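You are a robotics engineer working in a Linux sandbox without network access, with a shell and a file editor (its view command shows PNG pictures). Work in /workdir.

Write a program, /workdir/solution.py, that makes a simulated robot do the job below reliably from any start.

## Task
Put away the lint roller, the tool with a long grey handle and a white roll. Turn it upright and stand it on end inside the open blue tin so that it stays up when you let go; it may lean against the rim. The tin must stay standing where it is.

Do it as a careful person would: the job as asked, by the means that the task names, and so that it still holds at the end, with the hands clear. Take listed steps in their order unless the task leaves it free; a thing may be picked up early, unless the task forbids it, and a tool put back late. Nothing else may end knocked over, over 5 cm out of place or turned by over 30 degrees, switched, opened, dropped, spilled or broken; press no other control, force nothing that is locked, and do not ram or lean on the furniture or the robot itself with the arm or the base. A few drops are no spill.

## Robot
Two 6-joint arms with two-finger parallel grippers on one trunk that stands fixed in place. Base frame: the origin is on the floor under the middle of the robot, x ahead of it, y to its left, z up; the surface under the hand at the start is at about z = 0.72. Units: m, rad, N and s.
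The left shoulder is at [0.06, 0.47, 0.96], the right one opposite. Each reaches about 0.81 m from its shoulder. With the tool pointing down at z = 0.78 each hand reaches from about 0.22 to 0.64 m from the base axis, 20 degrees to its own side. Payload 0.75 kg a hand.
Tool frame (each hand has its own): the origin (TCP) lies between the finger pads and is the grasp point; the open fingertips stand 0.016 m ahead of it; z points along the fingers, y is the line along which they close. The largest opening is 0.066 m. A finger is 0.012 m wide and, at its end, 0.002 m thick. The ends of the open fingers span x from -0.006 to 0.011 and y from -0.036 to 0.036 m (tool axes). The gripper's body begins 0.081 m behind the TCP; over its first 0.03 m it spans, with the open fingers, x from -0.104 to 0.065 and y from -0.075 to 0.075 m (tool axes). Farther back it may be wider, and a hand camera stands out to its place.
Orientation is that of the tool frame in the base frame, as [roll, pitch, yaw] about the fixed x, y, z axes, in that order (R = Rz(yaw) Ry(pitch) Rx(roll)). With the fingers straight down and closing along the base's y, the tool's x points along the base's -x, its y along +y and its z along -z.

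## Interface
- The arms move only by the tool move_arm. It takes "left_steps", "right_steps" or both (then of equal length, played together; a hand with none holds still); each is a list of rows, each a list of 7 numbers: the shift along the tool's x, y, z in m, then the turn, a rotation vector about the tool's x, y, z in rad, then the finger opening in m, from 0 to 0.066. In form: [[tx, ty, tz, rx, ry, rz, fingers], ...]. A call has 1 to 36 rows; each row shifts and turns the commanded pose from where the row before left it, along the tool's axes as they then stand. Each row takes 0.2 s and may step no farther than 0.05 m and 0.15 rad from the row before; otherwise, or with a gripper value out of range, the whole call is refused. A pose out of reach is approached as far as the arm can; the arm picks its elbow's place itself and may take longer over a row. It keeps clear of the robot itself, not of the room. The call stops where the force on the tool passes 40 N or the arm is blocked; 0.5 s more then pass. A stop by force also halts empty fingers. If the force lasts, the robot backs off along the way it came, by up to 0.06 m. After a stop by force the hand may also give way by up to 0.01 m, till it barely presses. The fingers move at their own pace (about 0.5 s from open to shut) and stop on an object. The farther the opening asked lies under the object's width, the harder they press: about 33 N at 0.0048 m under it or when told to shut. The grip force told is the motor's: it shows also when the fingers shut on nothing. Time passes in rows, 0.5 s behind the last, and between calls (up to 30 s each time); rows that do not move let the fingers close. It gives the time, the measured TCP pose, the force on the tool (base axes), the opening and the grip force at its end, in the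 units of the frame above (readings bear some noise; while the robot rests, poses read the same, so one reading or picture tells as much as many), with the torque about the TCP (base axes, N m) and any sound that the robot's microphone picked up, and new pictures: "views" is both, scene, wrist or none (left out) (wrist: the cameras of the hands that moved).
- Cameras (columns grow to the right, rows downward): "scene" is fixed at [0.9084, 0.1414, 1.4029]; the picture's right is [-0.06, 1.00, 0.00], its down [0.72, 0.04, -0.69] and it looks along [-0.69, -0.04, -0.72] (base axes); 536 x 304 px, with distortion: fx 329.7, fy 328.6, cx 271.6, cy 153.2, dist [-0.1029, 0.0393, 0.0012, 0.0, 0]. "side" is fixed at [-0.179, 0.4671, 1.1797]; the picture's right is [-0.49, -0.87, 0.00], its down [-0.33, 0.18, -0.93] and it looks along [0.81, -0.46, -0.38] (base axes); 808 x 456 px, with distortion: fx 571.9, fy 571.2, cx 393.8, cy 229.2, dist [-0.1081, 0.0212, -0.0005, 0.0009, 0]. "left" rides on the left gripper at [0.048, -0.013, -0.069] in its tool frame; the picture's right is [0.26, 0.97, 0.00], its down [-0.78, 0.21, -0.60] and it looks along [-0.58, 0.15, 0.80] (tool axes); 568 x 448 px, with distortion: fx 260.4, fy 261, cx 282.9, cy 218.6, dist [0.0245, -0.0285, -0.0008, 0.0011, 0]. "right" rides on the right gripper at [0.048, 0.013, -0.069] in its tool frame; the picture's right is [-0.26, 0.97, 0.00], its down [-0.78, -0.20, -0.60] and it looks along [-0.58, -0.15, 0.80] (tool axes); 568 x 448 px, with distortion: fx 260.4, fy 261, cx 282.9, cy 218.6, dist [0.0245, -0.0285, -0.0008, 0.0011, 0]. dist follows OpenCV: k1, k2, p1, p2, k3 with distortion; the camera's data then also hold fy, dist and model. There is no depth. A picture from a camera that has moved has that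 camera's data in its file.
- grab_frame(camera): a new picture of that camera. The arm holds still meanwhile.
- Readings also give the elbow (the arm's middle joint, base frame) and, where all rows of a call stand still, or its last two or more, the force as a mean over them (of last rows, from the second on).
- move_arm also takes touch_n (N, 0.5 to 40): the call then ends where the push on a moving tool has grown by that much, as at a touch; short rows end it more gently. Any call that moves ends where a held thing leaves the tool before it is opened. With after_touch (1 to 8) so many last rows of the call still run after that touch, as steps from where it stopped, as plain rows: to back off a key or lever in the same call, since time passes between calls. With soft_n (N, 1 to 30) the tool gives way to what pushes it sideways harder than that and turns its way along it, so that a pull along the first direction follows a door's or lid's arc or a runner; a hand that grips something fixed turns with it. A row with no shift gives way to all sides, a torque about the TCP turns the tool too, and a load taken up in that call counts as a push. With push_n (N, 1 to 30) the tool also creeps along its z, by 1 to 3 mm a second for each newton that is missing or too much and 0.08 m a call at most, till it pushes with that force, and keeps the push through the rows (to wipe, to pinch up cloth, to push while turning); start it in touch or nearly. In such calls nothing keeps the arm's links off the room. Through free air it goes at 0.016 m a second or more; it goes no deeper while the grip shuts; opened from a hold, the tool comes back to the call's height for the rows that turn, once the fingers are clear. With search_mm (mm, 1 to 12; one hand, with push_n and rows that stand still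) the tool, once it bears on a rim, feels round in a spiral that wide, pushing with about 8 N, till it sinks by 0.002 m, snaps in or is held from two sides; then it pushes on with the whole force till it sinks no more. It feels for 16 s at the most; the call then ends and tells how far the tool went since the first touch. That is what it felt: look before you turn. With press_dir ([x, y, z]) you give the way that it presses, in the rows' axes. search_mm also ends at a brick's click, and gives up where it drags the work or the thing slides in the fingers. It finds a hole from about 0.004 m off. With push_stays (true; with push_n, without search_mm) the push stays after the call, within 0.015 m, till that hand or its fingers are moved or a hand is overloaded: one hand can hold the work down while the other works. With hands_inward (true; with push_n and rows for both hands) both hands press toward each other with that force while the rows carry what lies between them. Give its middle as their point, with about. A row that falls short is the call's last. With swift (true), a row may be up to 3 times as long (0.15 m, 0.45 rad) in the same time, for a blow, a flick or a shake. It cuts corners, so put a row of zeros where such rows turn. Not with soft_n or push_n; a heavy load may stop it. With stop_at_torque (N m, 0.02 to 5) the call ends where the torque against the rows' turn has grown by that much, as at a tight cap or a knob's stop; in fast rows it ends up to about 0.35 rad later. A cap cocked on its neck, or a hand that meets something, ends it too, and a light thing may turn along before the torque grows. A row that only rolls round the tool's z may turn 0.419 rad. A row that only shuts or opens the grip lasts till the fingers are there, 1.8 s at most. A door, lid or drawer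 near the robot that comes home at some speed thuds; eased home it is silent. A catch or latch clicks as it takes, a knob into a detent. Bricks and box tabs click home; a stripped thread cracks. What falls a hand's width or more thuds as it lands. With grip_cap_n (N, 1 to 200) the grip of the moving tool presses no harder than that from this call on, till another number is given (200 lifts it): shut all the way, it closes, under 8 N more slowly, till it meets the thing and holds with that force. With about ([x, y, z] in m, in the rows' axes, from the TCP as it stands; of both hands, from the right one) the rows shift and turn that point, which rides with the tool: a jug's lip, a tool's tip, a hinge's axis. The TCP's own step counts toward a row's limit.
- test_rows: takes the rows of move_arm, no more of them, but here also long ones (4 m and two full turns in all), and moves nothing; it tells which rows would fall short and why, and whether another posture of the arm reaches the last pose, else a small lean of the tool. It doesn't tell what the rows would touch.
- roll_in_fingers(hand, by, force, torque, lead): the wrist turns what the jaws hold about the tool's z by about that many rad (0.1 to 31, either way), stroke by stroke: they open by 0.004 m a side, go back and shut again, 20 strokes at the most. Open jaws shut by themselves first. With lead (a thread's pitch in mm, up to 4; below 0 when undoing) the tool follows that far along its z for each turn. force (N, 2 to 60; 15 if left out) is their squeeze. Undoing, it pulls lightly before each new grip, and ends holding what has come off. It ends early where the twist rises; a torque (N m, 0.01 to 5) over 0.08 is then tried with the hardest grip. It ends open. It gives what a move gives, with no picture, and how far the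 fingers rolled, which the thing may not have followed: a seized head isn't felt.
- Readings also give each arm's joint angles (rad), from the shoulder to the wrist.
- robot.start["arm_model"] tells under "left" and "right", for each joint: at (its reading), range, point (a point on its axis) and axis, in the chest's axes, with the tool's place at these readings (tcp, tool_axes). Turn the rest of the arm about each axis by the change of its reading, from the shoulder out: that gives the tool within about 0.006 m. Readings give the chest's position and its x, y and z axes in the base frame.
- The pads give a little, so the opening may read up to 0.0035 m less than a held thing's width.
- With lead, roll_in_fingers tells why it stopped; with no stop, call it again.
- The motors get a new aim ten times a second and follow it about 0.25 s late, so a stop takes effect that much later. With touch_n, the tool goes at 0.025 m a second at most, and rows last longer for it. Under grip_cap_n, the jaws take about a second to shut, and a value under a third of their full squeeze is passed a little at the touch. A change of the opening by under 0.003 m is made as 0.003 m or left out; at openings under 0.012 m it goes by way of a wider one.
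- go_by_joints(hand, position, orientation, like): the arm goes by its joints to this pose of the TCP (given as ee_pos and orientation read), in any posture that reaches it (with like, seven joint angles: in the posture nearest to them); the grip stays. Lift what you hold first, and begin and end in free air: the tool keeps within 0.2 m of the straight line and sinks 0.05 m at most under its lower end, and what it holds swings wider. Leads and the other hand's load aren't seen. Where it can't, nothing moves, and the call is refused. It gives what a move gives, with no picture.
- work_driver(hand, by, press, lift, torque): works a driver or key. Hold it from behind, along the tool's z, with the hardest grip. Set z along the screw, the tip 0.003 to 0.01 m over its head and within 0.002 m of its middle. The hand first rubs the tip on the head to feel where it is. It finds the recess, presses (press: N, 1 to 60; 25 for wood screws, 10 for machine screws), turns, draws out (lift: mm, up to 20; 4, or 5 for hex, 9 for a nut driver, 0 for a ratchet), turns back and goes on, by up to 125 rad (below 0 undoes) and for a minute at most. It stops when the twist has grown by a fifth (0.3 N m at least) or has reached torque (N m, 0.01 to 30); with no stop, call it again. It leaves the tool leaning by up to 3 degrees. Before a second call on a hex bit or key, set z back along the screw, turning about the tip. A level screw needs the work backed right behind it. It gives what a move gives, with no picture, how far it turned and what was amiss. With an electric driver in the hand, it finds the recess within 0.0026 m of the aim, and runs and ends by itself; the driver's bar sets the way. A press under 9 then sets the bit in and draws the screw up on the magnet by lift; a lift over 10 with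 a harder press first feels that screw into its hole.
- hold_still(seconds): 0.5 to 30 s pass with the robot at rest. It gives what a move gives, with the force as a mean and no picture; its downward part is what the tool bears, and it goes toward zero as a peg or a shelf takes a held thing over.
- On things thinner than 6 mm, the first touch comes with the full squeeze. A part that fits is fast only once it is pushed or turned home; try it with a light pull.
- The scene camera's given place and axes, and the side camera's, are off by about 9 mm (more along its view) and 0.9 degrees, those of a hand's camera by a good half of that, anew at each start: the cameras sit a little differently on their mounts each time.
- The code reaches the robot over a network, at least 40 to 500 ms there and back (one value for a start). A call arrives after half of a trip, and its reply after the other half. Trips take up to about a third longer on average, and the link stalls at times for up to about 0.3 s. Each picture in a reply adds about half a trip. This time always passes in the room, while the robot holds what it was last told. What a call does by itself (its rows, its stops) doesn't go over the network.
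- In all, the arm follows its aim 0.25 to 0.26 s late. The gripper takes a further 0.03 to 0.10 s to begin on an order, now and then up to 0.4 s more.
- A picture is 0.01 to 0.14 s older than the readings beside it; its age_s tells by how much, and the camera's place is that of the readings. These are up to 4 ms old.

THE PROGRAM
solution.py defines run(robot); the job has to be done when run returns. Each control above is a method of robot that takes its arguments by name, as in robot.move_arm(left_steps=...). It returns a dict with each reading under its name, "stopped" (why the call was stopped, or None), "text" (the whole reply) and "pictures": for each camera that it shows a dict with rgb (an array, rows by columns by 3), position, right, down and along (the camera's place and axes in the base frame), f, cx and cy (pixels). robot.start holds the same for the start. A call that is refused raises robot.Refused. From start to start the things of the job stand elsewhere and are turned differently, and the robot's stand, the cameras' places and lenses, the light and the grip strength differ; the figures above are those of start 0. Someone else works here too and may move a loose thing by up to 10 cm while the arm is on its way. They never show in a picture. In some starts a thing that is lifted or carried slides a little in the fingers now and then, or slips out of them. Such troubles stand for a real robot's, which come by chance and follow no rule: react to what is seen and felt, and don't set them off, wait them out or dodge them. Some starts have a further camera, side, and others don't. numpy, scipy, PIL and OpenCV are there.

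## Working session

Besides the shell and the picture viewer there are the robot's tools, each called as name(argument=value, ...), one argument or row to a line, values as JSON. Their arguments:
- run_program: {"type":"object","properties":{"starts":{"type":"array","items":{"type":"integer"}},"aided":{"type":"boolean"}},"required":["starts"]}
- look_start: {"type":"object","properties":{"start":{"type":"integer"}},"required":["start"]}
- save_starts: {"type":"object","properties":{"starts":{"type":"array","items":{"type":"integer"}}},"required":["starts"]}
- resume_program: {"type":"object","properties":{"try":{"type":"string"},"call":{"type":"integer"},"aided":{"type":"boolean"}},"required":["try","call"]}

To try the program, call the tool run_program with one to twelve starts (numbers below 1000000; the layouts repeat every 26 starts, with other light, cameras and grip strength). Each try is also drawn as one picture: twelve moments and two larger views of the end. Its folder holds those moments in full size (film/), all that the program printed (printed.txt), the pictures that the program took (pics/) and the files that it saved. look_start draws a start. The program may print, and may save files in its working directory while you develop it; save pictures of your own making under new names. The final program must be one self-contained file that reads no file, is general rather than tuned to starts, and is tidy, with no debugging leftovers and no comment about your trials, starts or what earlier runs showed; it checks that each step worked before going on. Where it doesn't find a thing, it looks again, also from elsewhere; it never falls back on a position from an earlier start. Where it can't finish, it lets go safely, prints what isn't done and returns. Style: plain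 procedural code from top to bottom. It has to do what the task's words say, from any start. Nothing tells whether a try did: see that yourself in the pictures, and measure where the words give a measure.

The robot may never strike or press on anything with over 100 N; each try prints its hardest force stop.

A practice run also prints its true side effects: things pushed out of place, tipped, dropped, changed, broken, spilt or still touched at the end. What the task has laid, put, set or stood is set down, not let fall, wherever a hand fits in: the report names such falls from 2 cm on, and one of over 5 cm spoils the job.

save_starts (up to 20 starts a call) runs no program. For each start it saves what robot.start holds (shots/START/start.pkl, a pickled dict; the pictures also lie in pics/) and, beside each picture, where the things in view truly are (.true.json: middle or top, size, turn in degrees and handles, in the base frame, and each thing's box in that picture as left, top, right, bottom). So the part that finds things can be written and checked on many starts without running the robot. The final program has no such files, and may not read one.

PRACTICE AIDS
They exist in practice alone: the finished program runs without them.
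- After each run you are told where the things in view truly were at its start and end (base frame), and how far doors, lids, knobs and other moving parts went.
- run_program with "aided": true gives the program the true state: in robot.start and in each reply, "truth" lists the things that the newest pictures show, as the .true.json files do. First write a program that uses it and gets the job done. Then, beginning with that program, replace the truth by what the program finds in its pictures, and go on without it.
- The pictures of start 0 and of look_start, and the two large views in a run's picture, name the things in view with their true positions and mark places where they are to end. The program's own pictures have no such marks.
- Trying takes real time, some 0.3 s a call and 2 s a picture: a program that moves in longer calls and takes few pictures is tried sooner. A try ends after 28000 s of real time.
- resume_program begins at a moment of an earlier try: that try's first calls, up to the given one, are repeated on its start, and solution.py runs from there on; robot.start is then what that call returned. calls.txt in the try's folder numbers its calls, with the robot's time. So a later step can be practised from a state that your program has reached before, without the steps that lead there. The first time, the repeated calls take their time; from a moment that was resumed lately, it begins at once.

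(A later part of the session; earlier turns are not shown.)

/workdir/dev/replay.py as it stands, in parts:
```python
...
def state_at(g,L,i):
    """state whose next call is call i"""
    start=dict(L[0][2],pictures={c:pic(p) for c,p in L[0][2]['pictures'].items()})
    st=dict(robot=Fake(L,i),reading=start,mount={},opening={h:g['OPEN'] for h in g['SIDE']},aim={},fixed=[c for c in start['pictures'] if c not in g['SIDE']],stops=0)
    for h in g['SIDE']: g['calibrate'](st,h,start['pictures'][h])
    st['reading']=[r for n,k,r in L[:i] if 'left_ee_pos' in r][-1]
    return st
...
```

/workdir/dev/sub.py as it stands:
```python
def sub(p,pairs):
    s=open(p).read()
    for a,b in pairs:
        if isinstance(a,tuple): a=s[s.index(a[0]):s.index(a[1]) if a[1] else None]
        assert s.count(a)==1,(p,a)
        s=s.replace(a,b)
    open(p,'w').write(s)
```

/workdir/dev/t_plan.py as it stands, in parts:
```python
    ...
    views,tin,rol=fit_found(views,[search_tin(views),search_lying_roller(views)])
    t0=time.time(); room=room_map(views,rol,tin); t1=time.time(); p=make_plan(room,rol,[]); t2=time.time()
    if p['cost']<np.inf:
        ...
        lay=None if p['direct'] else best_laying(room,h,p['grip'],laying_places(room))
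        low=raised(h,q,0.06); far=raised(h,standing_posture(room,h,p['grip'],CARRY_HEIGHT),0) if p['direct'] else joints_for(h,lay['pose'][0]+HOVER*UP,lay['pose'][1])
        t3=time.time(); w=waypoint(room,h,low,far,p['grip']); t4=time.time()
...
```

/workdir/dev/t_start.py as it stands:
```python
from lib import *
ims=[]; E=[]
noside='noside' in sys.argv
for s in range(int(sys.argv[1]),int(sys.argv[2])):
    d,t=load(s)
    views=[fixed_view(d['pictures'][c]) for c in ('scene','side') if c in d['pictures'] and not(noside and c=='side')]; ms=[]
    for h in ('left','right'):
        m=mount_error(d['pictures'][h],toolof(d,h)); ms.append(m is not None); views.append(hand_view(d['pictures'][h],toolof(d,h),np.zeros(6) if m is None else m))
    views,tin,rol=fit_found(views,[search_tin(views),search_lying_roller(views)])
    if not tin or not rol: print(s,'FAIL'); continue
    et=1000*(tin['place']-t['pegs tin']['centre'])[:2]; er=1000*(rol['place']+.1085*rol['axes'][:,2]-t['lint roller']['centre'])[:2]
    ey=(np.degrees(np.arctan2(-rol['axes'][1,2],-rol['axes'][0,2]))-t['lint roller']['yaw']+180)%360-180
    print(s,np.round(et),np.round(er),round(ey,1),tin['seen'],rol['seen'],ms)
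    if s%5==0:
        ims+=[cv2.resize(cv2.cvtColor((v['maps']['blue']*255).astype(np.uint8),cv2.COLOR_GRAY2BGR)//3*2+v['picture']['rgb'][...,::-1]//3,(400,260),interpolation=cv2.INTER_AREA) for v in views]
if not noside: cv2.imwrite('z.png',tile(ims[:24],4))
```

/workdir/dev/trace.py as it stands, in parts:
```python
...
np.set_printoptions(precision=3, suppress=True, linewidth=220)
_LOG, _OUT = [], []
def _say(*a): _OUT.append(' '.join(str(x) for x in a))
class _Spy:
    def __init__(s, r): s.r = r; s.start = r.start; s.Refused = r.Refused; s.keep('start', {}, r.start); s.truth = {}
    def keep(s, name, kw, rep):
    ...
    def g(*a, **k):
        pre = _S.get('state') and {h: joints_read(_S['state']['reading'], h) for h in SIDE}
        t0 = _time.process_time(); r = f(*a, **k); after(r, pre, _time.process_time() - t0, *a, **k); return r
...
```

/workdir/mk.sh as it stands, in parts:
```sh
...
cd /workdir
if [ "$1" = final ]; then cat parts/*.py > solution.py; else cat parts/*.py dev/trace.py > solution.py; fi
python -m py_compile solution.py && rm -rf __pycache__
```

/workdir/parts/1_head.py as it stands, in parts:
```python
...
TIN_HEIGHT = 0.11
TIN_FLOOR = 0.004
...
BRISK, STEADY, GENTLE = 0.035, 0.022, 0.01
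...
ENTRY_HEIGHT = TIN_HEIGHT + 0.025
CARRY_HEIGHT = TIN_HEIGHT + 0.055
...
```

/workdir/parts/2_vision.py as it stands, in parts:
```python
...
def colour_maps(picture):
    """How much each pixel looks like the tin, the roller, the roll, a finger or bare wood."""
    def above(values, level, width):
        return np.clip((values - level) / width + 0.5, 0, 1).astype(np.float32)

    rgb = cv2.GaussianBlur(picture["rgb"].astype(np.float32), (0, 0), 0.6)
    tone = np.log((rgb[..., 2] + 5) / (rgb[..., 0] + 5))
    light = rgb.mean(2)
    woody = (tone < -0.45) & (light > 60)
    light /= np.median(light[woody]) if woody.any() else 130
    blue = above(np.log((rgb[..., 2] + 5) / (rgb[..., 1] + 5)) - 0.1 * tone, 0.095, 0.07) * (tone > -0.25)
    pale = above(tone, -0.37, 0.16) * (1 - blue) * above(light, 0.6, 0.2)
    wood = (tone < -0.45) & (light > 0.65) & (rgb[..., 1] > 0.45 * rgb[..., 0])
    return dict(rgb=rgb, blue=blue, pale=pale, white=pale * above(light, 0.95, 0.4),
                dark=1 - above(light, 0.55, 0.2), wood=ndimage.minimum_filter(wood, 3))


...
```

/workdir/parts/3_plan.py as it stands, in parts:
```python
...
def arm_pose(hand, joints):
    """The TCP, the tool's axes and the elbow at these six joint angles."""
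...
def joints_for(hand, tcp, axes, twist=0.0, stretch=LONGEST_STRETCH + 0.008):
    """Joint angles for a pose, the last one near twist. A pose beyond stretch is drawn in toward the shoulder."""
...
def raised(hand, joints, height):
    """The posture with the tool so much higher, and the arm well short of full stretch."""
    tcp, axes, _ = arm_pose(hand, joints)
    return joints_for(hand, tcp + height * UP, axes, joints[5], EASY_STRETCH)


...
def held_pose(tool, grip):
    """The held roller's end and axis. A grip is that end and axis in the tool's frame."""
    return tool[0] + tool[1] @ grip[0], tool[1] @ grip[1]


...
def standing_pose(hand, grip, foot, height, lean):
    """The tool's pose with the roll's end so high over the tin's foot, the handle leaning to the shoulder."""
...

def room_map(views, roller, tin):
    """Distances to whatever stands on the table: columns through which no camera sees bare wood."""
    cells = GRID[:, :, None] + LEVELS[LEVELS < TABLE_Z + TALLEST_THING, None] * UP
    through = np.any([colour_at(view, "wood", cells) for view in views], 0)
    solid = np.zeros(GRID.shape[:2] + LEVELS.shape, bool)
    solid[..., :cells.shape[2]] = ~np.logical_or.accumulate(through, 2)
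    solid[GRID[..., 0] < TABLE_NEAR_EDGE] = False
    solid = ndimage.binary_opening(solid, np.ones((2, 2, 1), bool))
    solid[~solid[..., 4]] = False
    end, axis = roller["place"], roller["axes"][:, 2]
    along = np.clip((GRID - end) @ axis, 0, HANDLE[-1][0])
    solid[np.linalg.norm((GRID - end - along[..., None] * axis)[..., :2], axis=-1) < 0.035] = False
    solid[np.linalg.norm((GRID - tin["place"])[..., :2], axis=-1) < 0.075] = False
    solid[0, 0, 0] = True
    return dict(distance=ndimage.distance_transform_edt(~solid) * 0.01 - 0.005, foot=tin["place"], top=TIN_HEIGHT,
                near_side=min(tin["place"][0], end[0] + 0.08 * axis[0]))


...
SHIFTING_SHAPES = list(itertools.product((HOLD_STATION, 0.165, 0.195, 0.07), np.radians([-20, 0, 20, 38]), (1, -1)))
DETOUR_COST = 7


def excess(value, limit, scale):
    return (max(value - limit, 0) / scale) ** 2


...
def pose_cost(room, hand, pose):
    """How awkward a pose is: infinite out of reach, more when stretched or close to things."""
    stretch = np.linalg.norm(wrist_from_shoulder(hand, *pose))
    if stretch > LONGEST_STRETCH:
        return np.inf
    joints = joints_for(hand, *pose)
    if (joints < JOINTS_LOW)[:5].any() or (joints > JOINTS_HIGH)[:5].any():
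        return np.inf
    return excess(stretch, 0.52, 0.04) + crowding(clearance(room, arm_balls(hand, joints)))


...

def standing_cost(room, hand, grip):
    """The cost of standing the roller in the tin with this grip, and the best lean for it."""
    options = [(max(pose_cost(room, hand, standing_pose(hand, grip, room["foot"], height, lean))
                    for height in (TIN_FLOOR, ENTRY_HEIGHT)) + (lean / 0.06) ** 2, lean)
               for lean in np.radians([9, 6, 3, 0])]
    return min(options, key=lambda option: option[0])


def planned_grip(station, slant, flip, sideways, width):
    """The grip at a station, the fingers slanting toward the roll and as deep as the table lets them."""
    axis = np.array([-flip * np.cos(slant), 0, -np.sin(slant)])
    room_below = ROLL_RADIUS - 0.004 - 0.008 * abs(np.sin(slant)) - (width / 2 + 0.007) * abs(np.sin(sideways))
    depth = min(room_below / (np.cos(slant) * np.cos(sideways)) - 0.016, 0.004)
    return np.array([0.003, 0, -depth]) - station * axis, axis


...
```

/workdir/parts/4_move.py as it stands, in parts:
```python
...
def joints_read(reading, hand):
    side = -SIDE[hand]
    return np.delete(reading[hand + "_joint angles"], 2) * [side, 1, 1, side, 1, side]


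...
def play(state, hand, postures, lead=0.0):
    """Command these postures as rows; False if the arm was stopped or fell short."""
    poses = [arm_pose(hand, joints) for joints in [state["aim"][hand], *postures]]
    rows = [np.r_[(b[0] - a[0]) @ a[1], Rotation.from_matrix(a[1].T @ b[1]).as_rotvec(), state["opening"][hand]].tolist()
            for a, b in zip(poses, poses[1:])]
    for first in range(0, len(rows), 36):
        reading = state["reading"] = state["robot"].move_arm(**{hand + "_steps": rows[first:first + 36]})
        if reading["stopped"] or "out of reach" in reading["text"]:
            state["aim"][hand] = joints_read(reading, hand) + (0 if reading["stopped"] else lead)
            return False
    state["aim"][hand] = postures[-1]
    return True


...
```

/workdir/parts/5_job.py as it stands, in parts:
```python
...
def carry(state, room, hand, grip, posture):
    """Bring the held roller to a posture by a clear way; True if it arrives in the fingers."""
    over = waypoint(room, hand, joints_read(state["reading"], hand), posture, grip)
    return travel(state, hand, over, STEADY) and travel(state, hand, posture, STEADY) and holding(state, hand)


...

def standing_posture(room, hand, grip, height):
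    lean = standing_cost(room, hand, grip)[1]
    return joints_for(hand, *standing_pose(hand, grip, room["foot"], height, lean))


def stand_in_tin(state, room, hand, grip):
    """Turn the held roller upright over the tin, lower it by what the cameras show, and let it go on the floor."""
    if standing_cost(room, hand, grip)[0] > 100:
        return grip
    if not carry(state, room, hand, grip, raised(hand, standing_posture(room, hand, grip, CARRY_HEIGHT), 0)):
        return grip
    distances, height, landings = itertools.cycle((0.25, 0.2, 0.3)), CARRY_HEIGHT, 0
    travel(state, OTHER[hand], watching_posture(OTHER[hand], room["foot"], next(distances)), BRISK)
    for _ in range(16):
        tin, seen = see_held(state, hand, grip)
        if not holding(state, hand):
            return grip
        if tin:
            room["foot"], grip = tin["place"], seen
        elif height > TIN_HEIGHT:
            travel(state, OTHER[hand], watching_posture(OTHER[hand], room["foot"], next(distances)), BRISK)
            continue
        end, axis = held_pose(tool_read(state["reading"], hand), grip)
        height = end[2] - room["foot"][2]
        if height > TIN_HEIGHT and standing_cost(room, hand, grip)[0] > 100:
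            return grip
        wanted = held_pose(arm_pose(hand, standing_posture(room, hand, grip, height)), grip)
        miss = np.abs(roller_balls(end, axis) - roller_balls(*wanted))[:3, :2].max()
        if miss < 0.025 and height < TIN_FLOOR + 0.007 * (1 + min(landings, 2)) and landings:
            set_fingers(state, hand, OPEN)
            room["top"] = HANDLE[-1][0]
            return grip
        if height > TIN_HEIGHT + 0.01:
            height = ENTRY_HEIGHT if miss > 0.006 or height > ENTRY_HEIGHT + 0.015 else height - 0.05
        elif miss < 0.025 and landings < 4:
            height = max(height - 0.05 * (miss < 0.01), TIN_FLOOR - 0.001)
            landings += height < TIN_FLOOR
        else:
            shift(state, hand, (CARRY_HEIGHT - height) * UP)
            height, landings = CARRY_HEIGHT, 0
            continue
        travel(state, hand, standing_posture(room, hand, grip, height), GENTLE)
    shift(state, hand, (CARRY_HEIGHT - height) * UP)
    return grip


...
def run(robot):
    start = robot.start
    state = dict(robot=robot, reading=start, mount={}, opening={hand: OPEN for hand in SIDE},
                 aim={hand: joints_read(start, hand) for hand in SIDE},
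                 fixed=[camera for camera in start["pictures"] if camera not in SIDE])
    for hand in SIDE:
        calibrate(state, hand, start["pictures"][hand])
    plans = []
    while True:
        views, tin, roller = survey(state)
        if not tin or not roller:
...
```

View /workdir/dev/z.png

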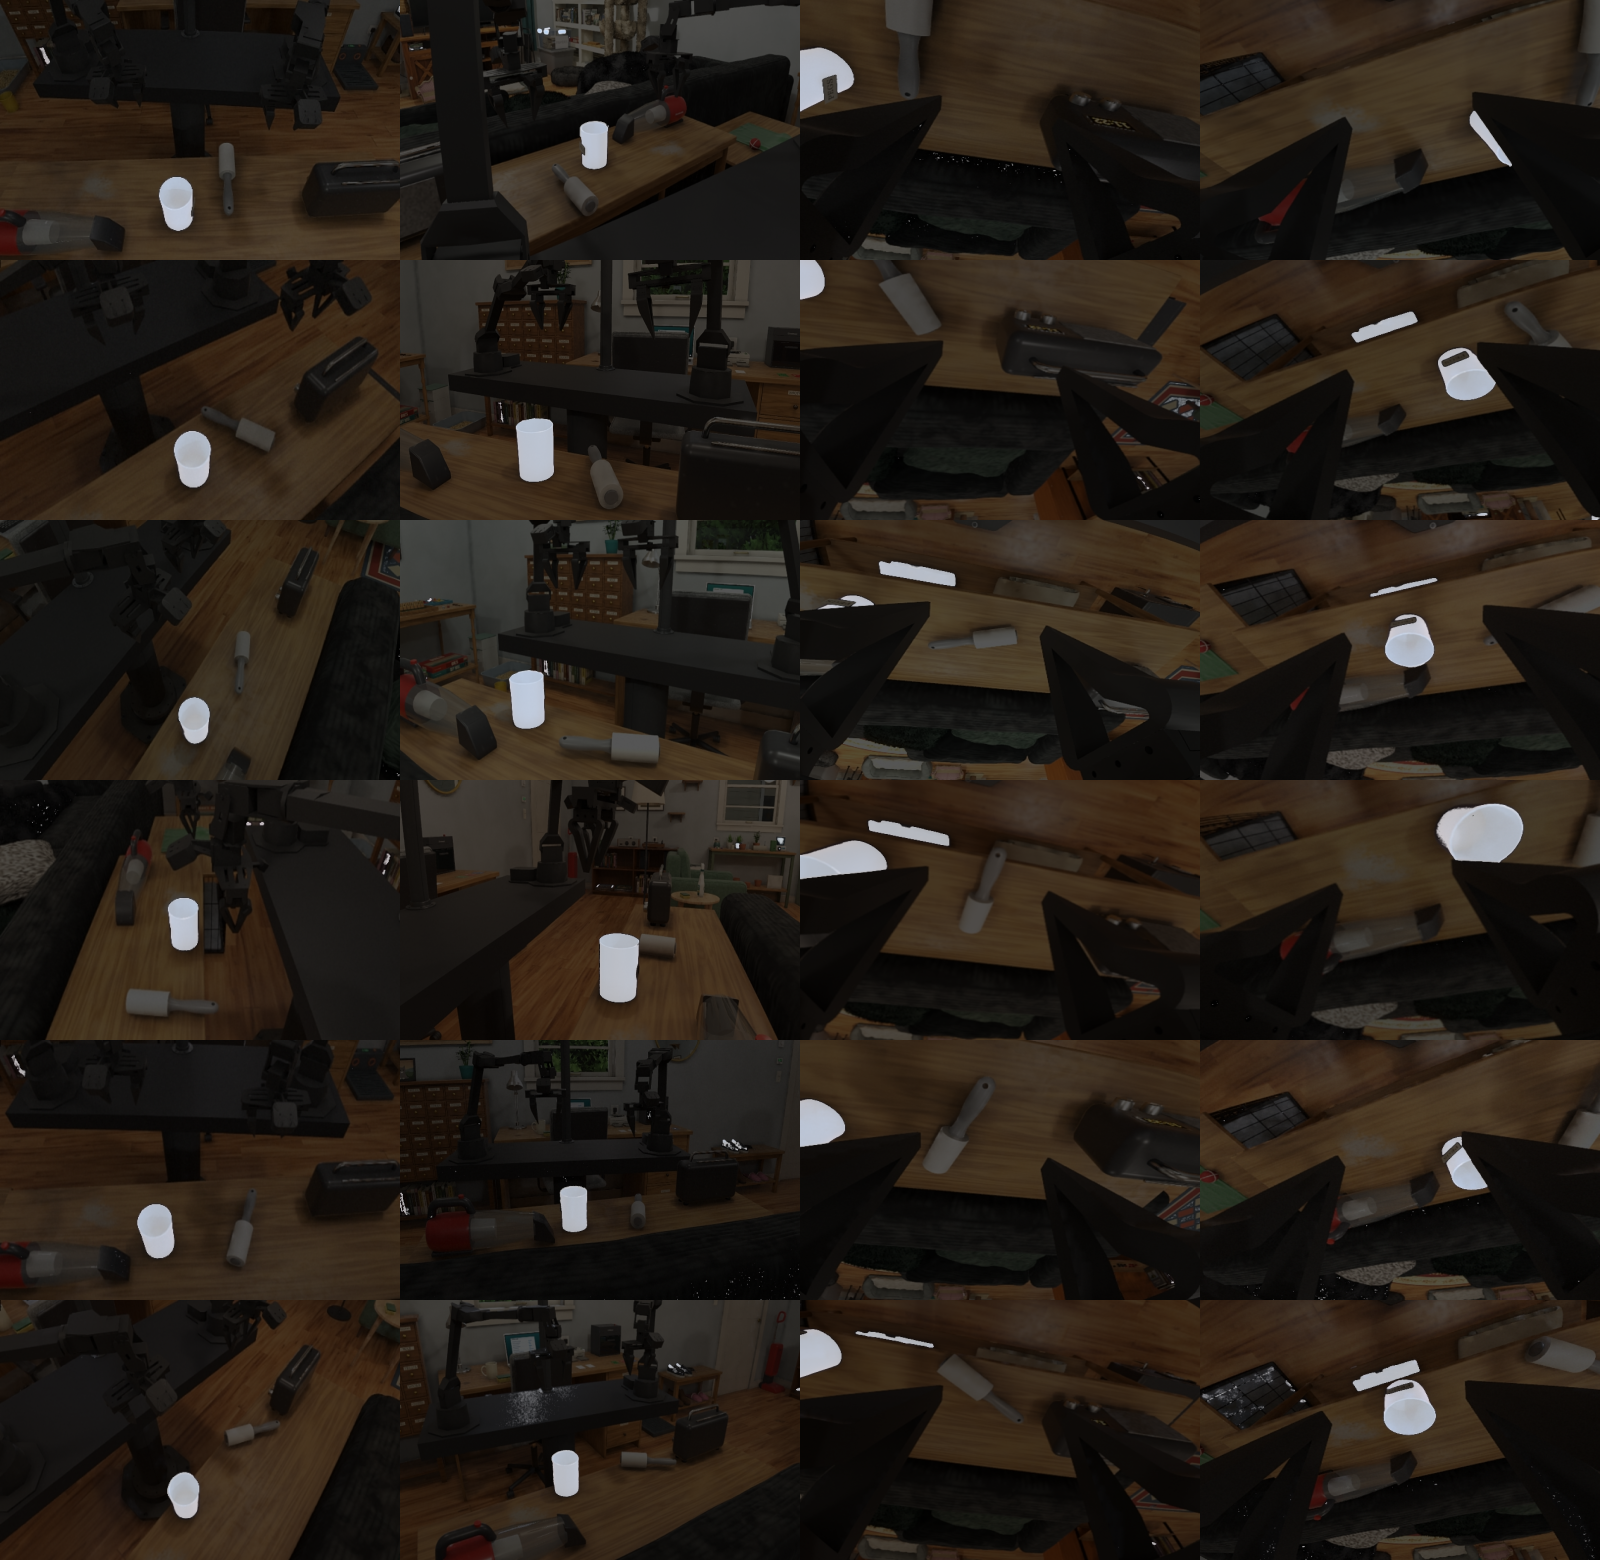

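```bash
cd /workdir && python - <<'E'
import sys; sys.path.insert(0,'dev')
from sub import sub
sub('parts/2_vision.py',[('''    light /= np.median(light[woody]) if woody.any() else 130
    blue = above(np.log((rgb[..., 2] + 5) / (rgb[..., 1] + 5)) - 0.1 * tone, 0.095, 0.07) * (tone > -0.25)
''','''    grey = (np.abs(tone + 0.1) < 0.3) & (light > 25)
    light /= np.median(light[woody]) if woody.any() else 130
    blueness = np.log((rgb[..., 2] + 5) / (rgb[..., 1] + 5)) - 0.1 * tone
    blueness -= np.median(blueness[grey]) if grey.any() else 0
    blue = above(blueness, 0.17, 0.07) * (tone > -0.25)
''')])
sub('parts/3_plan.py',[
(('def standing_cost(','def planned_grip'),'''def standing_cost(room, hand, grip, present=None):
    """The cost of standing the roller in the tin with this grip, and the best lean; the present one is preferred."""
    options = [(max(pose_cost(room, hand, standing_pose(hand, grip, room["foot"], height, lean))
                    for height in (TIN_FLOOR, ENTRY_HEIGHT)) + (lean / 0.06) ** 2, lean)
               for lean in np.radians([9, 6, 3, 0])]
    return min(options, key=lambda option: option[0] - 1.5 * (option[1] == present))


'''),
('def room_map(views, roller, tin):\n    """Distances to whatever stands on the table: columns through which no camera sees bare wood."""',
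 'def room_map(views, roller, tin, stops):\n    """Distances to whatever stands on the table: columns through which no camera sees bare wood."""'),
('''end[0] + 0.08 * axis[0]))''','''end[0] + 0.08 * axis[0]), stops=stops)'''),
('''    """How awkward a pose is: infinite out of reach, more when stretched or close to things."""''','''    """How awkward a pose is: out of reach, close to things, or stretched, which counts more after force stops."""'''),
('    return excess(stretch, 0.52, 0.04) + crowding','    return (1 + 2 * room["stops"]) * excess(stretch, 0.52, 0.04) + crowding'),
])
sub('parts/4_move.py',[
('''            state["aim"][hand] = joints_read(reading, hand) + (0''','''            state["stops"] += "force" in str(reading["stopped"])
            state["aim"][hand] = joints_read(reading, hand) + (0''')])
sub('parts/5_job.py',[
(('def standing_posture','    distances, height, landings'),'''def standing_posture(room, hand, grip, height, lean):
    return joints_for(hand, *standing_pose(hand, grip, room["foot"], height, lean))


def stand_in_tin(state, room, hand, grip):
    """Turn the held roller upright over the tin, lower it by what the cameras show, and let it go on the floor."""
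    cost, lean = standing_cost(room, hand, grip)
    over = raised(hand, standing_posture(room, hand, grip, CARRY_HEIGHT, lean), 0)
    if cost > HOPELESS or not carry(state, room, hand, grip, over):
        return grip
'''),
('''        if height > TIN_HEIGHT and standing_cost(room, hand, grip)[0] > 100:
            return grip
        wanted = held_pose(arm_pose(hand, standing_posture(room, hand, grip, height)), grip)
''','''        if height > TIN_HEIGHT:
            cost, lean = standing_cost(room, hand, grip, lean)
            if cost > HOPELESS:
                return grip
        wanted = held_pose(standing_pose(hand, grip, room["foot"], height, lean), grip)
'''),
('standing_posture(room, hand, grip, height), GENTLE)','standing_posture(room, hand, grip, height, lean), GENTLE)'),
('mount={}, opening','mount={}, stops=0, opening'),
('room_map(views, roller, tin)','room_map(views, roller, tin, min(state["stops"], 3))'),
])
sub('parts/3_plan.py',[('DETOUR_COST = 7\n','DETOUR_COST, HOPELESS = 7, 100\n')])
sub('dev/t_plan.py',[('room_map(views,rol,tin)','room_map(views,rol,tin,0)'),("p['grip'],CARRY_HEIGHT)","p['grip'],CARRY_HEIGHT,0)")])
sub('dev/t_room.py',[('room_map(views,rol,tin)','room_map(views,rol,tin,0)')])
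# dev switch: drop the side camera
sub('dev/trace.py',[("s.start = r.start;","s.start = dict(r.start, pictures={c: p for c, p in r.start['pictures'].items() if c != 'side' or not _NOSIDE});"),("_LOG, _OUT = [], []","_NOSIDE = True\n_LOG, _OUT = [], []")])
sub('dev/replay.py',[("    for h in g['SIDE']: g['calibrate']","    st['fixed']=[c for c in st['fixed'] if any(k.get('camera')==c for n,k,r in L)]\n    for h in g['SIDE']: g['calibrate']")])
E
./mk.sh; cd dev; (python t_start.py 0 40 noside | awk '{print}' | grep -c FAIL;  python t_replay.py noside ../runs/009_start25 ../runs/009_start1)
```

```text
0
009_start25 {'survey': 4, 'lying': 7, 'held': 2, 'heldU': 5, 'surveyU': 2}
009_start1 #56 heldU [-7. -6.  8.] [65. 68.] [71. 88.] [-4.5  0.5 -0.2 -6.3 -2.2  5.1]
009_start1 {'survey': 5, 'lying': 5, 'held': 5, 'heldU': 8, 'surveyU': 2}
```

run_program(
  starts=[7,9,11,13,14,15,16,18,19,20,21,22],
  aided=true,
)

```text
start 7: the program ran to its end; ended at 84 s after 58 calls; force stops 0; side effects: none; picture: runs/010_start7/film.png
truly, at the start (base frame, m): lint roller middle [0.539, 0.179, 0.746], turned 118.0 degrees; tin pegs top [0.459, -0.075, 0.724], turned -106.0 degrees; pegs tin middle [0.459, -0.075, 0.775], turned -106.0 degrees; radio tuning knob middle [0.498, 0.446, 0.776], turned to 0.0 degrees (shut 0.0, open 270.0)
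truly, at the end (base frame, m): lint roller middle [0.46, -0.073, 0.832], turned 121.0 degrees; tin pegs top [0.459, -0.075, 0.724], turned -106.0 degrees
truly, parts that move: radio tuning knob turns from 0 (shut) to 270 (open) degrees: 0 at the start, 0 to 0 on the way, 0 at the end; radio volume knob turns from 0 (shut) to 270 (open) degrees: 0 at the start, 0 to 0 on the way, 0 at the end; hand vacuum power button slides from 0 (shut) to 2 (open) mm: -0 at the start, -0 to -0 on the way, -0 at the end
The lint roller stands in the tin.

start 9: the program ran to its end; ended at 93 s after 58 calls; force stops 0; side effects: none; picture: runs/010_start9/film.png
truly, at the start (base frame, m): lint roller middle [0.482, 0.274, 0.746], turned 134.0 degrees; tin pegs top [0.533, -0.079, 0.724], turned 89.0 degrees; pegs tin middle [0.533, -0.079, 0.775], turned 89.0 degrees; radio tuning knob middle [0.595, 0.439, 0.776], turned to 0.0 degrees (shut 0.0, open 270.0)
truly, at the end (base frame, m): lint roller middle [0.535, -0.081, 0.832], turned 127.0 degrees; tin pegs top [0.533, -0.079, 0.724], turned 89.0 degrees; hand vacuum power button middle [0.563, -0.441, 0.872], slid to -0.0 (shut 0.0, open 0.002)
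truly, parts that move: radio tuning knob turns from 0 (shut) to 270 (open) degrees: 0 at the start, 0 to 0 on the way, 0 at the end; hand vacuum power button slides from 0 (shut) to 2 (open) mm: -0 at the start, -0 to -0 on the way, -0 at the end; radio volume knob turns from 0 (shut) to 270 (open) degrees: 0 at the start, 0 to 0 on the way, 0 at the end
The lint roller stands in the tin.

start 11: the program ran to its end; ended at 91 s after 60 calls; force stops 0; side effects: none; picture: runs/010_start11/film.png
truly, at the start (base frame, m): lint roller middle [0.508, 0.169, 0.746], turned -29.0 degrees; tin pegs top [0.505, -0.081, 0.724], turned 28.0 degrees; pegs tin middle [0.505, -0.081, 0.775], turned 28.0 degrees
truly, at the end (base frame, m): lint roller middle [0.506, -0.081, 0.832], turned 125.0 degrees; tin pegs top [0.505, -0.081, 0.724], turned 28.0 degrees
truly, parts that move: radio tuning knob turns from 0 (shut) to 270 (open) degrees: 0 at the start, 0 to 0 on the way, 0 at the end; radio volume knob turns from 0 (shut) to 270 (open) degrees: 0 at the start, 0 to 0 on the way, 0 at the end; hand vacuum power button slides from 0 (shut) to 2 (open) mm: -0 at the start, -0 to -0 on the way, -0 at the end
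The lint roller stands in the tin.

start 13: the program ran to its end; ended at 153 s after 71 calls; force stops 0; side effects: none; picture: runs/010_start13/film.png
truly, at the start (base frame, m): lint roller middle [0.503, 0.148, 0.746], turned 15.0 degrees; tin pegs top [0.54, -0.041, 0.724], turned -168.0 degrees; radio tuning knob middle [0.457, 0.428, 0.776], turned to 0.0 degrees (shut 0.0, open 270.0); radio volume knob middle [0.46, 0.475, 0.776], turned to 0.0 degrees (shut 0.0, open 270.0); radio middle [0.516, 0.523, 0.816], turned -95.0 degrees; pegs tin middle [0.54, -0.041, 0.775], turned -168.0 degrees; hand vacuum power button middle [0.601, -0.416, 0.872], slid to -0.0 (shut 0.0, open 0.002)
truly, at the end (base frame, m): lint roller middle [0.541, -0.04, 0.832], turned -138.0 degrees; tin pegs top [0.54, -0.041, 0.724], turned -168.0 degrees
truly, parts that move: radio tuning knob turns from 0 (shut) to 270 (open) degrees: 0 at the start, 0 to 0 on the way, 0 at the end; radio volume knob turns from 0 (shut) to 270 (open) degrees: 0 at the start, 0 to 0 on the way, 0 at the end; hand vacuum power button slides from 0 (shut) to 2 (open) mm: -0 at the start, -0 to -0 on the way, -0 at the end
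The roller is not where it was; looking for it again.
The lint roller stands in the tin.

start 14: the program ran to its end; ended at 216 s after 136 calls; force stops 0; side effects: none; picture: runs/010_start14/film.png
truly, at the start (base frame, m): lint roller middle [0.473, 0.271, 0.746], turned 50.0 degrees; tin pegs top [0.53, 0.015, 0.724], turned -159.0 degrees; radio tuning knob middle [0.549, 0.451, 0.776], turned to 0.0 degrees (shut 0.0, open 270.0); radio volume knob middle [0.547, 0.498, 0.776], turned to 0.0 degrees (shut 0.0, open 270.0); radio middle [0.596, 0.552, 0.816], turned -87.0 degrees; pegs tin middle [0.53, 0.015, 0.775], turned -159.0 degrees
truly, at the end (base frame, m): lint roller middle [0.531, 0.015, 0.832], turned 118.0 degrees; tin pegs top [0.53, 0.015, 0.724], turned -159.0 degrees
truly, parts that move: radio tuning knob turns from 0 (shut) to 270 (open) degrees: 0 at the start, 0 to 0 on the way, 0 at the end; radio volume knob turns from 0 (shut) to 270 (open) degrees: 0 at the start, 0 to 0 on the way, 0 at the end; hand vacuum power button slides from 0 (shut) to 2 (open) mm: -0 at the start, -0 to -0 on the way, -0 at the end
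The roller is not where it was; looking for it again.
The roller is not where it was; looking for it again.
The roller is not where it was; looking for it again.
The roller is not where it was; looking for it again.
Not done: the lint roller is still not in the tin.

start 15: the program ran to its end; ended at 95 s after 59 calls; force stops 0; side effects: none; picture: runs/010_start15/film.png
truly, at the start (base frame, m): lint roller middle [0.468, 0.125, 0.746], turned -7.0 degrees; tin pegs top [0.439, -0.104, 0.724], turned 97.0 degrees; pegs tin middle [0.439, -0.104, 0.775], turned 97.0 degrees; hand vacuum power button middle [0.627, -0.442, 0.872], slid to -0.0 (shut 0.0, open 0.002); hand vacuum middle [0.63, -0.362, 0.796], turned -92.0 degrees; radio tuning knob middle [0.474, 0.395, 0.776], turned to 0.0 degrees (shut 0.0, open 270.0); radio volume knob middle [0.476, 0.442, 0.776], turned to 0.0 degrees (shut 0.0, open 270.0)
truly, at the end (base frame, m): lint roller middle [0.44, -0.105, 0.832], turned 129.0 degrees; tin pegs top [0.439, -0.104, 0.724], turned 97.0 degrees; radio tuning knob middle [0.474, 0.395, 0.776], turned to 0.0 degrees (shut 0.0, open 270.0)
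truly, parts that move: hand vacuum power button slides from 0 (shut) to 2 (open) mm: -0 at the start, -0 to -0 on the way, -0 at the end; radio tuning knob turns from 0 (shut) to 270 (open) degrees: 0 at the start, 0 to 0 on the way, 0 at the end; radio volume knob turns from 0 (shut) to 270 (open) degrees: 0 at the start, 0 to 0 on the way, 0 at the end
The lint roller stands in the tin.

start 16: the program ran to its end; ended at 146 s after 77 calls; force stops 0; side effects: none; picture: runs/010_start16/film.png
truly, at the start (base frame, m): lint roller middle [0.547, 0.13, 0.746], turned -34.0 degrees; tin pegs top [0.432, -0.022, 0.724], turned 101.0 degrees; pegs tin middle [0.432, -0.022, 0.775], turned 101.0 degrees; radio tuning knob middle [0.559, 0.398, 0.776], turned to 0.0 degrees (shut 0.0, open 270.0); hand vacuum middle [0.597, -0.36, 0.796], turned -96.0 degrees; hand vacuum power button middle [0.588, -0.44, 0.872], slid to -0.0 (shut 0.0, open 0.002); radio middle [0.62, 0.491, 0.816], turned -96.0 degrees
truly, at the end (base frame, m): lint roller middle [0.429, -0.024, 0.832], turned 140.0 degrees; tin pegs top [0.432, -0.022, 0.724], turned 101.0 degrees
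truly, parts that move: radio tuning knob turns from 0 (shut) to 270 (open) degrees: 0 at the start, 0 to 0 on the way, 0 at the end; hand vacuum power button slides from 0 (shut) to 2 (open) mm: -0 at the start, -0 to -0 on the way, -0 at the end; radio volume knob turns from 0 (shut) to 270 (open) degrees: 0 at the start, 0 to 0 on the way, 0 at the end
The roller is not where it was; looking for it again.
The lint roller stands in the tin.

start 18: the program ran to its end; ended at 87 s after 58 calls; force stops 0; side effects: none; picture: runs/010_start18/film.png
truly, at the start (base frame, m): lint roller middle [0.39, 0.203, 0.746], turned 48.0 degrees; tin pegs top [0.402, -0.044, 0.724], turned -48.0 degrees; pegs tin middle [0.402, -0.044, 0.775], turned -48.0 degrees; radio tuning knob middle [0.345, 0.417, 0.776], turned to 0.0 degrees (shut 0.0, open 270.0); radio volume knob middle [0.342, 0.464, 0.776], turned to 0.0 degrees (shut 0.0, open 270.0); radio middle [0.389, 0.519, 0.816], turned -86.0 degrees; hand vacuum power button middle [0.615, -0.395, 0.872], slid to -0.0 (shut 0.0, open 0.002); hand vacuum middle [0.609, -0.315, 0.796], turned -86.0 degrees
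truly, at the end (base frame, m): lint roller middle [0.401, -0.044, 0.832], turned 125.0 degrees; tin pegs top [0.402, -0.044, 0.724], turned -48.0 degrees; radio tuning knob middle [0.345, 0.417, 0.776], turned to 0.0 degrees (shut 0.0, open 270.0); radio volume knob middle [0.342, 0.464, 0.776], turned to 0.0 degrees (shut 0.0, open 270.0); radio middle [0.389, 0.519, 0.816], turned -86.0 degrees
truly, parts that move: radio tuning knob turns from 0 (shut) to 270 (open) degrees: 0 at the start, 0 to 0 on the way, 0 at the end; radio volume knob turns from 0 (shut) to 270 (open) degrees: 0 at the start, 0 to 0 on the way, 0 at the end; hand vacuum power button slides from 0 (shut) to 2 (open) mm: -0 at the start, -0 to -0 on the way, -0 at the end
The lint roller stands in the tin.

start 19: the program ran to its end; ended at 97 s after 63 calls; force stops 0; side effects: none; picture: runs/010_start19/film.png
truly, at the start (base frame, m): lint roller middle [0.433, 0.098, 0.746], turned -7.0 degrees; tin pegs top [0.531, -0.021, 0.724], turned -81.0 degrees; pegs tin middle [0.531, -0.021, 0.775], turned -81.0 degrees; radio tuning knob middle [0.541, 0.399, 0.776], turned to 0.0 degrees (shut 0.0, open 270.0); hand vacuum power button middle [0.615, -0.393, 0.872], slid to -0.0 (shut 0.0, open 0.002); hand vacuum middle [0.613, -0.312, 0.796], turned -88.0 degrees; radio middle [0.589, 0.499, 0.816], turned -88.0 degrees
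truly, at the end (base frame, m): lint roller middle [0.54, -0.014, 0.832], turned 117.0 degrees; tin pegs top [0.531, -0.021, 0.724], turned -81.0 degrees
truly, parts that move: radio tuning knob turns from 0 (shut) to 270 (open) degrees: 0 at the start, 0 to 0 on the way, 0 at the end; hand vacuum power button slides from 0 (shut) to 2 (open) mm: -0 at the start, -0 to -0 on the way, -0 at the end; radio volume knob turns from 0 (shut) to 270 (open) degrees: 0 at the start, 0 to 0 on the way, 0 at the end
The lint roller stands in the tin.

start 20: the program ran to its end; ended at 120 s after 59 calls; force stops 0; side effects: none; picture: runs/010_start20/film.png
truly, at the start (base frame, m): lint roller middle [0.476, 0.235, 0.746], turned -17.0 degrees; tin pegs top [0.526, -0.012, 0.724], turned -48.0 degrees; radio tuning knob middle [0.353, 0.456, 0.776], turned to 0.0 degrees (shut 0.0, open 270.0); radio volume knob middle [0.348, 0.503, 0.776], turned to 0.0 degrees (shut 0.0, open 270.0); pegs tin middle [0.526, -0.012, 0.775], turned -48.0 degrees; radio middle [0.395, 0.56, 0.816], turned -85.0 degrees; hand vacuum power button middle [0.628, -0.352, 0.872], slid to -0.0 (shut 0.0, open 0.002); hand vacuum middle [0.62, -0.272, 0.796], turned -85.0 degrees
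truly, at the end (base frame, m): lint roller middle [0.53, -0.012, 0.832], turned 130.0 degrees; tin pegs top [0.526, -0.012, 0.724], turned -48.0 degrees; radio tuning knob middle [0.353, 0.456, 0.776], turned to 0.0 degrees (shut 0.0, open 270.0); radio volume knob middle [0.348, 0.503, 0.776], turned to 0.0 degrees (shut 0.0, open 270.0); radio middle [0.395, 0.56, 0.816], turned -85.0 degrees
truly, parts that move: radio tuning knob turns from 0 (shut) to 270 (open) degrees: 0 at the start, 0 to 0 on the way, 0 at the end; radio volume knob turns from 0 (shut) to 270 (open) degrees: 0 at the start, 0 to 0 on the way, 0 at the end; hand vacuum power button slides from 0 (shut) to 2 (open) mm: -0 at the start, -0 to -0 on the way, -0 at the end
The lint roller stands in the tin.

start 21: the program ran to its end; ended at 102 s after 59 calls; force stops 0; side effects: none; picture: runs/010_start21/film.png
truly, at the start (base frame, m): lint roller middle [0.561, 0.201, 0.746], turned -22.0 degrees; tin pegs top [0.487, -0.165, 0.724], turned -27.0 degrees; pegs tin middle [0.487, -0.165, 0.775], turned -27.0 degrees; hand vacuum power button middle [0.623, -0.417, 0.872], slid to -0.0 (shut 0.0, open 0.002); hand vacuum middle [0.625, -0.337, 0.796], turned -92.0 degrees; radio tuning knob middle [0.595, 0.357, 0.776], turned to 0.0 degrees (shut 0.0, open 270.0)
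truly, at the end (base frame, m): lint roller middle [0.491, -0.167, 0.832], turned 127.0 degrees; tin pegs top [0.487, -0.165, 0.724], turned -27.0 degrees
truly, parts that move: hand vacuum power button slides from 0 (shut) to 2 (open) mm: -0 at the start, -0 to -0 on the way, -0 at the end; radio tuning knob turns from 0 (shut) to 270 (open) degrees: 0 at the start, 0 to 0 on the way, 0 at the end; radio volume knob turns from 0 (shut) to 270 (open) degrees: 0 at the start, 0 to 0 on the way, 0 at the end
The lint roller stands in the tin.

start 22: the program ran to its end; ended at 92 s after 58 calls; force stops 0; side effects: none; picture: runs/010_start22/film.png
truly, at the start (base frame, m): lint roller middle [0.53, 0.095, 0.746], turned -150.0 degrees; tin pegs top [0.451, -0.064, 0.724], turned -99.0 degrees; pegs tin middle [0.451, -0.064, 0.775], turned -99.0 degrees; radio tuning knob middle [0.436, 0.376, 0.776], turned to 0.0 degrees (shut 0.0, open 270.0); radio volume knob middle [0.437, 0.422, 0.776], turned to 0.0 degrees (shut 0.0, open 270.0); hand vacuum middle [0.639, -0.379, 0.796], turned -91.0 degrees; hand vacuum power button middle [0.637, -0.459, 0.872], slid to -0.0 (shut 0.0, open 0.002); radio middle [0.489, 0.473, 0.816], turned -91.0 degrees
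truly, at the end (base frame, m): lint roller middle [0.45, -0.066, 0.832], turned 143.0 degrees; tin pegs top [0.451, -0.064, 0.724], turned -99.0 degrees; radio tuning knob middle [0.436, 0.376, 0.776], turned to 0.0 degrees (shut 0.0, open 270.0); radio volume knob middle [0.437, 0.422, 0.776], turned to 0.0 degrees (shut 0.0, open 270.0)
truly, parts that move: radio tuning knob turns from 0 (shut) to 270 (open) degrees: 0 at the start, 0 to 0 on the way, 0 at the end; radio volume knob turns from 0 (shut) to 270 (open) degrees: 0 at the start, 0 to 0 on the way, 0 at the end; hand vacuum power button slides from 0 (shut) to 2 (open) mm: -0 at the start, -0 to -0 on the way, -0 at the end
The lint roller stands in the tin.
```

```bash
cd /workdir && python dev/brief.py runs/010_start14 runs/010_start19 | sed 's/array//g'; for r in runs/010_*; do echo $r $(python dev/brief.py $r | grep -E 'max F|!!|travel|NONE|plan' | sed 's/array//g; s/direct True failed 0//; s/plan [0-9.]*s//' | tr -s ' ' | tr '\n' '|') $(python dev/brief.py $r | grep survey | tail -1 | cut -d')' -f1); done | cut -c1-300 | grep -v start14
```

```text
== runs/010_start14
   #6 survey (([130, 125, 134]), 'err', ([10.,  0., -1.])) TRUE c [0.473, 0.271, 0.746] yaw 50.0 tilt 0 
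   plan 0.3s cost 0.6 left shape [ 0.14 26.002 1. ] side 0 twist 1.25 direct True failed 0
   #11 lying [ 73 118] [ 1.2  0.6 -6.5 -0.4  1.1  2.1]
   #18 survey (([128,  88, 131]), 'err', ([11., -1., -1.])) TRUE c [0.525, 0.291, 0.746] yaw 50.0 tilt 0 
   plan 0.3s cost 0.6 left shape [ 0.14 26.002 1. ] side 0 twist 1.38 direct True failed 0
   #23 lying [ 80 102] [ 0.7  0.3 -5.4 -1.3  0.8  1.3]
   #28 lying [ 68 106] [ 0.5  0.3 -6.3 -0.6  0.4  1.6]
   #32 lying [42 93] [-0.4 -0.1 -7.4 -1.8  1.5  0.4]
   #35 shut 0.0237 33.1
   #39 held slant 20 st 0.141 gap 0.0237 e-f [ 84 357 108] seen [34 79] relerr [15.  5.  7.] tilt 1
   !! STOP stopped in row 10 (left hand): the held thing left the tool; the commanded pose is now the measured one
   #40 travel l dp [ -0.  58. -87.] st 0.497
   #48 survey (([130,  96, 133]), 'err', ([11.,  0., -1.])) TRUE c [0.514, 0.203, 0.746] yaw 54.0 tilt 0 
   plan 0.3s cost 1.1 left shape [ 0.14 26.002 1. ] side 10 twist 1.09 direct True failed 0
   #53 lying [ 88 114] [ 1.2  1.5 -5.2 -1.6  1.3  1.7]
   #58 lying [47 97] [-0.1 -0.6 -7.2 -0.7  0.9  1.7]
   #62 lying [56 90] [ 0.7  0.3 -5.4 -0.9  0.6  2. ]
   #65 shut 0.0226 33.0
   #69 held slant 34 st 0.140 gap 0.0229 e-f [ 53 267  71] seen [37 89] relerr [ 4. -4.  7.] tilt 9
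   #75 held slant 33 st 0.137 gap 0.0229 e-f [ -2 -10 170] seen [ 84 107] relerr [ 1.  0. -4.] tilt 89
   #79 held slant 33 st 0.136 gap 0.0229 e-f [ -2  -1 137] seen [ 89 110] relerr [ 2. -1. -3.] tilt 90
   #83 held slant 33 st 0.137 gap 0.0229 e-f [ 2 -1 91] seen [ 91 111] relerr [ 1.  0. -3.] tilt 91
   #87 held slant 33 st 0.139 gap 0.0229 e-f [-1  1 39] seen [75 77] relerr [ 2.  1. -5.] tilt 90
   #91 held slant 33 st 0.138 gap 0.0229 e-f [ 0 -1  5] seen [67 55] relerr [ 1.  1. -4.] tilt 90
   #100 survey (([28, 19, 63]), 'err', ([ 6., -9.,  7.])) TRUE c [0.531, 0.015, 0.832] yaw 118.0 tilt 90 
   plan 0.2s cost 3.9 left shape [ 0.155 16.001 1. ] side 20 twist 1.38 direct True failed 0
   #105 lying [43  0] [-0.   0.4  0.4 -1.9 -2.5 -0.1]
   #112 survey (([23, 20, 63]), 'err', ([ 5., -7.,  5.])) TRUE c [0.531, 0.015, 0.832] yaw 118.0 tilt 90 
   plan 0.2s cost 5.4 left shape [ 0.14 26.002 1. ] side 20 twist 1.12 direct True failed 1
   #117 lying [40  0] [ 0.1  0.  -0.  -0.4 -1.5  0.1]
   #124 survey (([29, 19, 60]), 'err', ([ 5., -7.,  7.])) TRUE c [0.531, 0.015, 0.832] yaw 118.0 tilt 90 
   plan 0.3s cost 8.1 left shape [ 0.14 26.002 1. ] side 30 twist 1.04 direct True failed 2
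   #129 lying None
   #136 survey (([25, 22, 45]), 'err', ([ 5., -8.,  6.])) TRUE c [0.531, 0.015, 0.832] yaw 118.0 tilt 90 
   max F (28.0, 0.57)
== runs/010_start19
   #6 survey (([107, 107, 127]), 'err', ([ 4., -4.,  0.])) TRUE c [0.433, 0.098, 0.746] yaw -7.0 tilt 0 
   plan 0.3s cost 0.8 left shape [ 0.14 26.002 1. ] side 0 twist 1.89 direct True failed 0
   #11 lying [ 89 112] [-0.  -1.1 -1.5 -0.3  0.8 -1.6]
   #16 lying [84 89] [-0.7 -0.8 -0.9  0.1  1.4 -1.3]
   #20 lying [56 66] [ 0.5 -0.6 -1.6  0.1  0.9 -1.6]
   #23 shut 0.0215 33.4
   #27 held slant 50 st 0.129 gap 0.0226 e-f [  1 105  28] seen [81 62] relerr [ 1. -1.  1.] tilt 25
   #31 held slant 50 st 0.128 gap 0.0225 e-f [  0 103  91] seen [90 67] relerr [-1. -3.  0.] tilt 25
   #37 held slant 52 st 0.139 gap 0.0226 e-f [ -9  -5 155] seen [87 72] relerr [ 0. -1. -6.] tilt 96
   #41 held slant 53 st 0.138 gap 0.0226 e-f [ -2   3 136] seen [92 79] relerr [-1. -0. -6.] tilt 93
   #45 held slant 53 st 0.139 gap 0.0226 e-f [-2  1 85] seen [81 55] relerr [-1.  0. -7.] tilt 93
   #49 held slant 52 st 0.136 gap 0.0226 e-f [-8 -4 36] seen [68 41] relerr [ 3.  2. -3.] tilt 92
   #53 held slant 53 st 0.137 gap 0.0226 e-f [7 4 2] seen [55 21] relerr [ 0. -0. -5.] tilt 93
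   #63 survey (([46, 43, 78]), 'err', ([-5.,  4., -3.])) TRUE c [0.54, -0.014, 0.832] yaw 117.0 tilt 90 
   max F (31.0, 0.567)
runs/010_start11 cost 1.6 left shape [ 0.14 16.001 1. ] side 0 twist 2.98 | max F (21.0, 0.519)| #60 survey (array([32, 45, 66]
runs/010_start13 cost 0.6 left shape [ 0.14 26.002 1. ] side 0 twist 1.70 | cost 11.3 left shape [ 0.14 26.002 1. ] side 30 twist 0.85 | max F (23.0, 0.56)| #71 survey (array([27, 69, 68]
runs/010_start15 cost 1.1 left shape [ 0.14 26.002 1. ] side -10 twist 2.01 | max F (22.0, 0.534)| #59 survey (array([52, 42, 71]
runs/010_start16 cost 1.1 left shape [ 0.155 16.001 1. ] side 0 twist 3.09 | cost 1.2 left shape [ 0.155 16.001 1. ] side 0 twist -2.89 | max F (22.0, 0.438)| #77 survey (array([56, 68, 71]
runs/010_start18 cost 0.6 left shape [ 0.14 26.002 1. ] side 0 twist 1.05 | #45 held NONE [75. 7.] TRUE c [0.399, -0.046, 0.862] yaw 40.0 tilt 90| #49 held NONE [75. 7.] TRUE c [0.399, -0.046, 0.836] yaw 46.0 tilt 90| max F (19.0, 0.484)| #58 survey (array([66, 36, 73]
runs/010_start19 cost 0.8 left shape [ 0.14 26.002 1. ] side 0 twist 1.89 | max F (31.0, 0.567)| #63 survey (array([46, 43, 78]
runs/010_start20 cost 2.0 left shape [0.14 8.001 1. ] side 0 twist 2.82 | max F (19.0, 0.39)| #59 survey (array([48, 56, 69]
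runs/010_start21 cost 2.8 left shape [ 0.14 16.001 1. ] side 0 twist 2.97 | max F (32.0, 0.577)| #59 survey (array([32, 78, 56]
runs/010_start22 cost 5.7 left shape [0.14 8.001 1. ] side -20 twist -0.85 | max F (30.0, 0.566)| #58 survey (array([65, 63, 75]
runs/010_start7 cost 4.8 left shape [0.14 0. 1. ] side 10 twist 0.38 | max F (34.0, 0.578)| #58 survey (array([ 0, 68, 71]
runs/010_start9 cost 1.6 left shape [ 0.14 16.001 1. ] side 0 twist 0.29 | max F (25.0, 0.54)| #58 survey (array([ 9, 22, 55]
```

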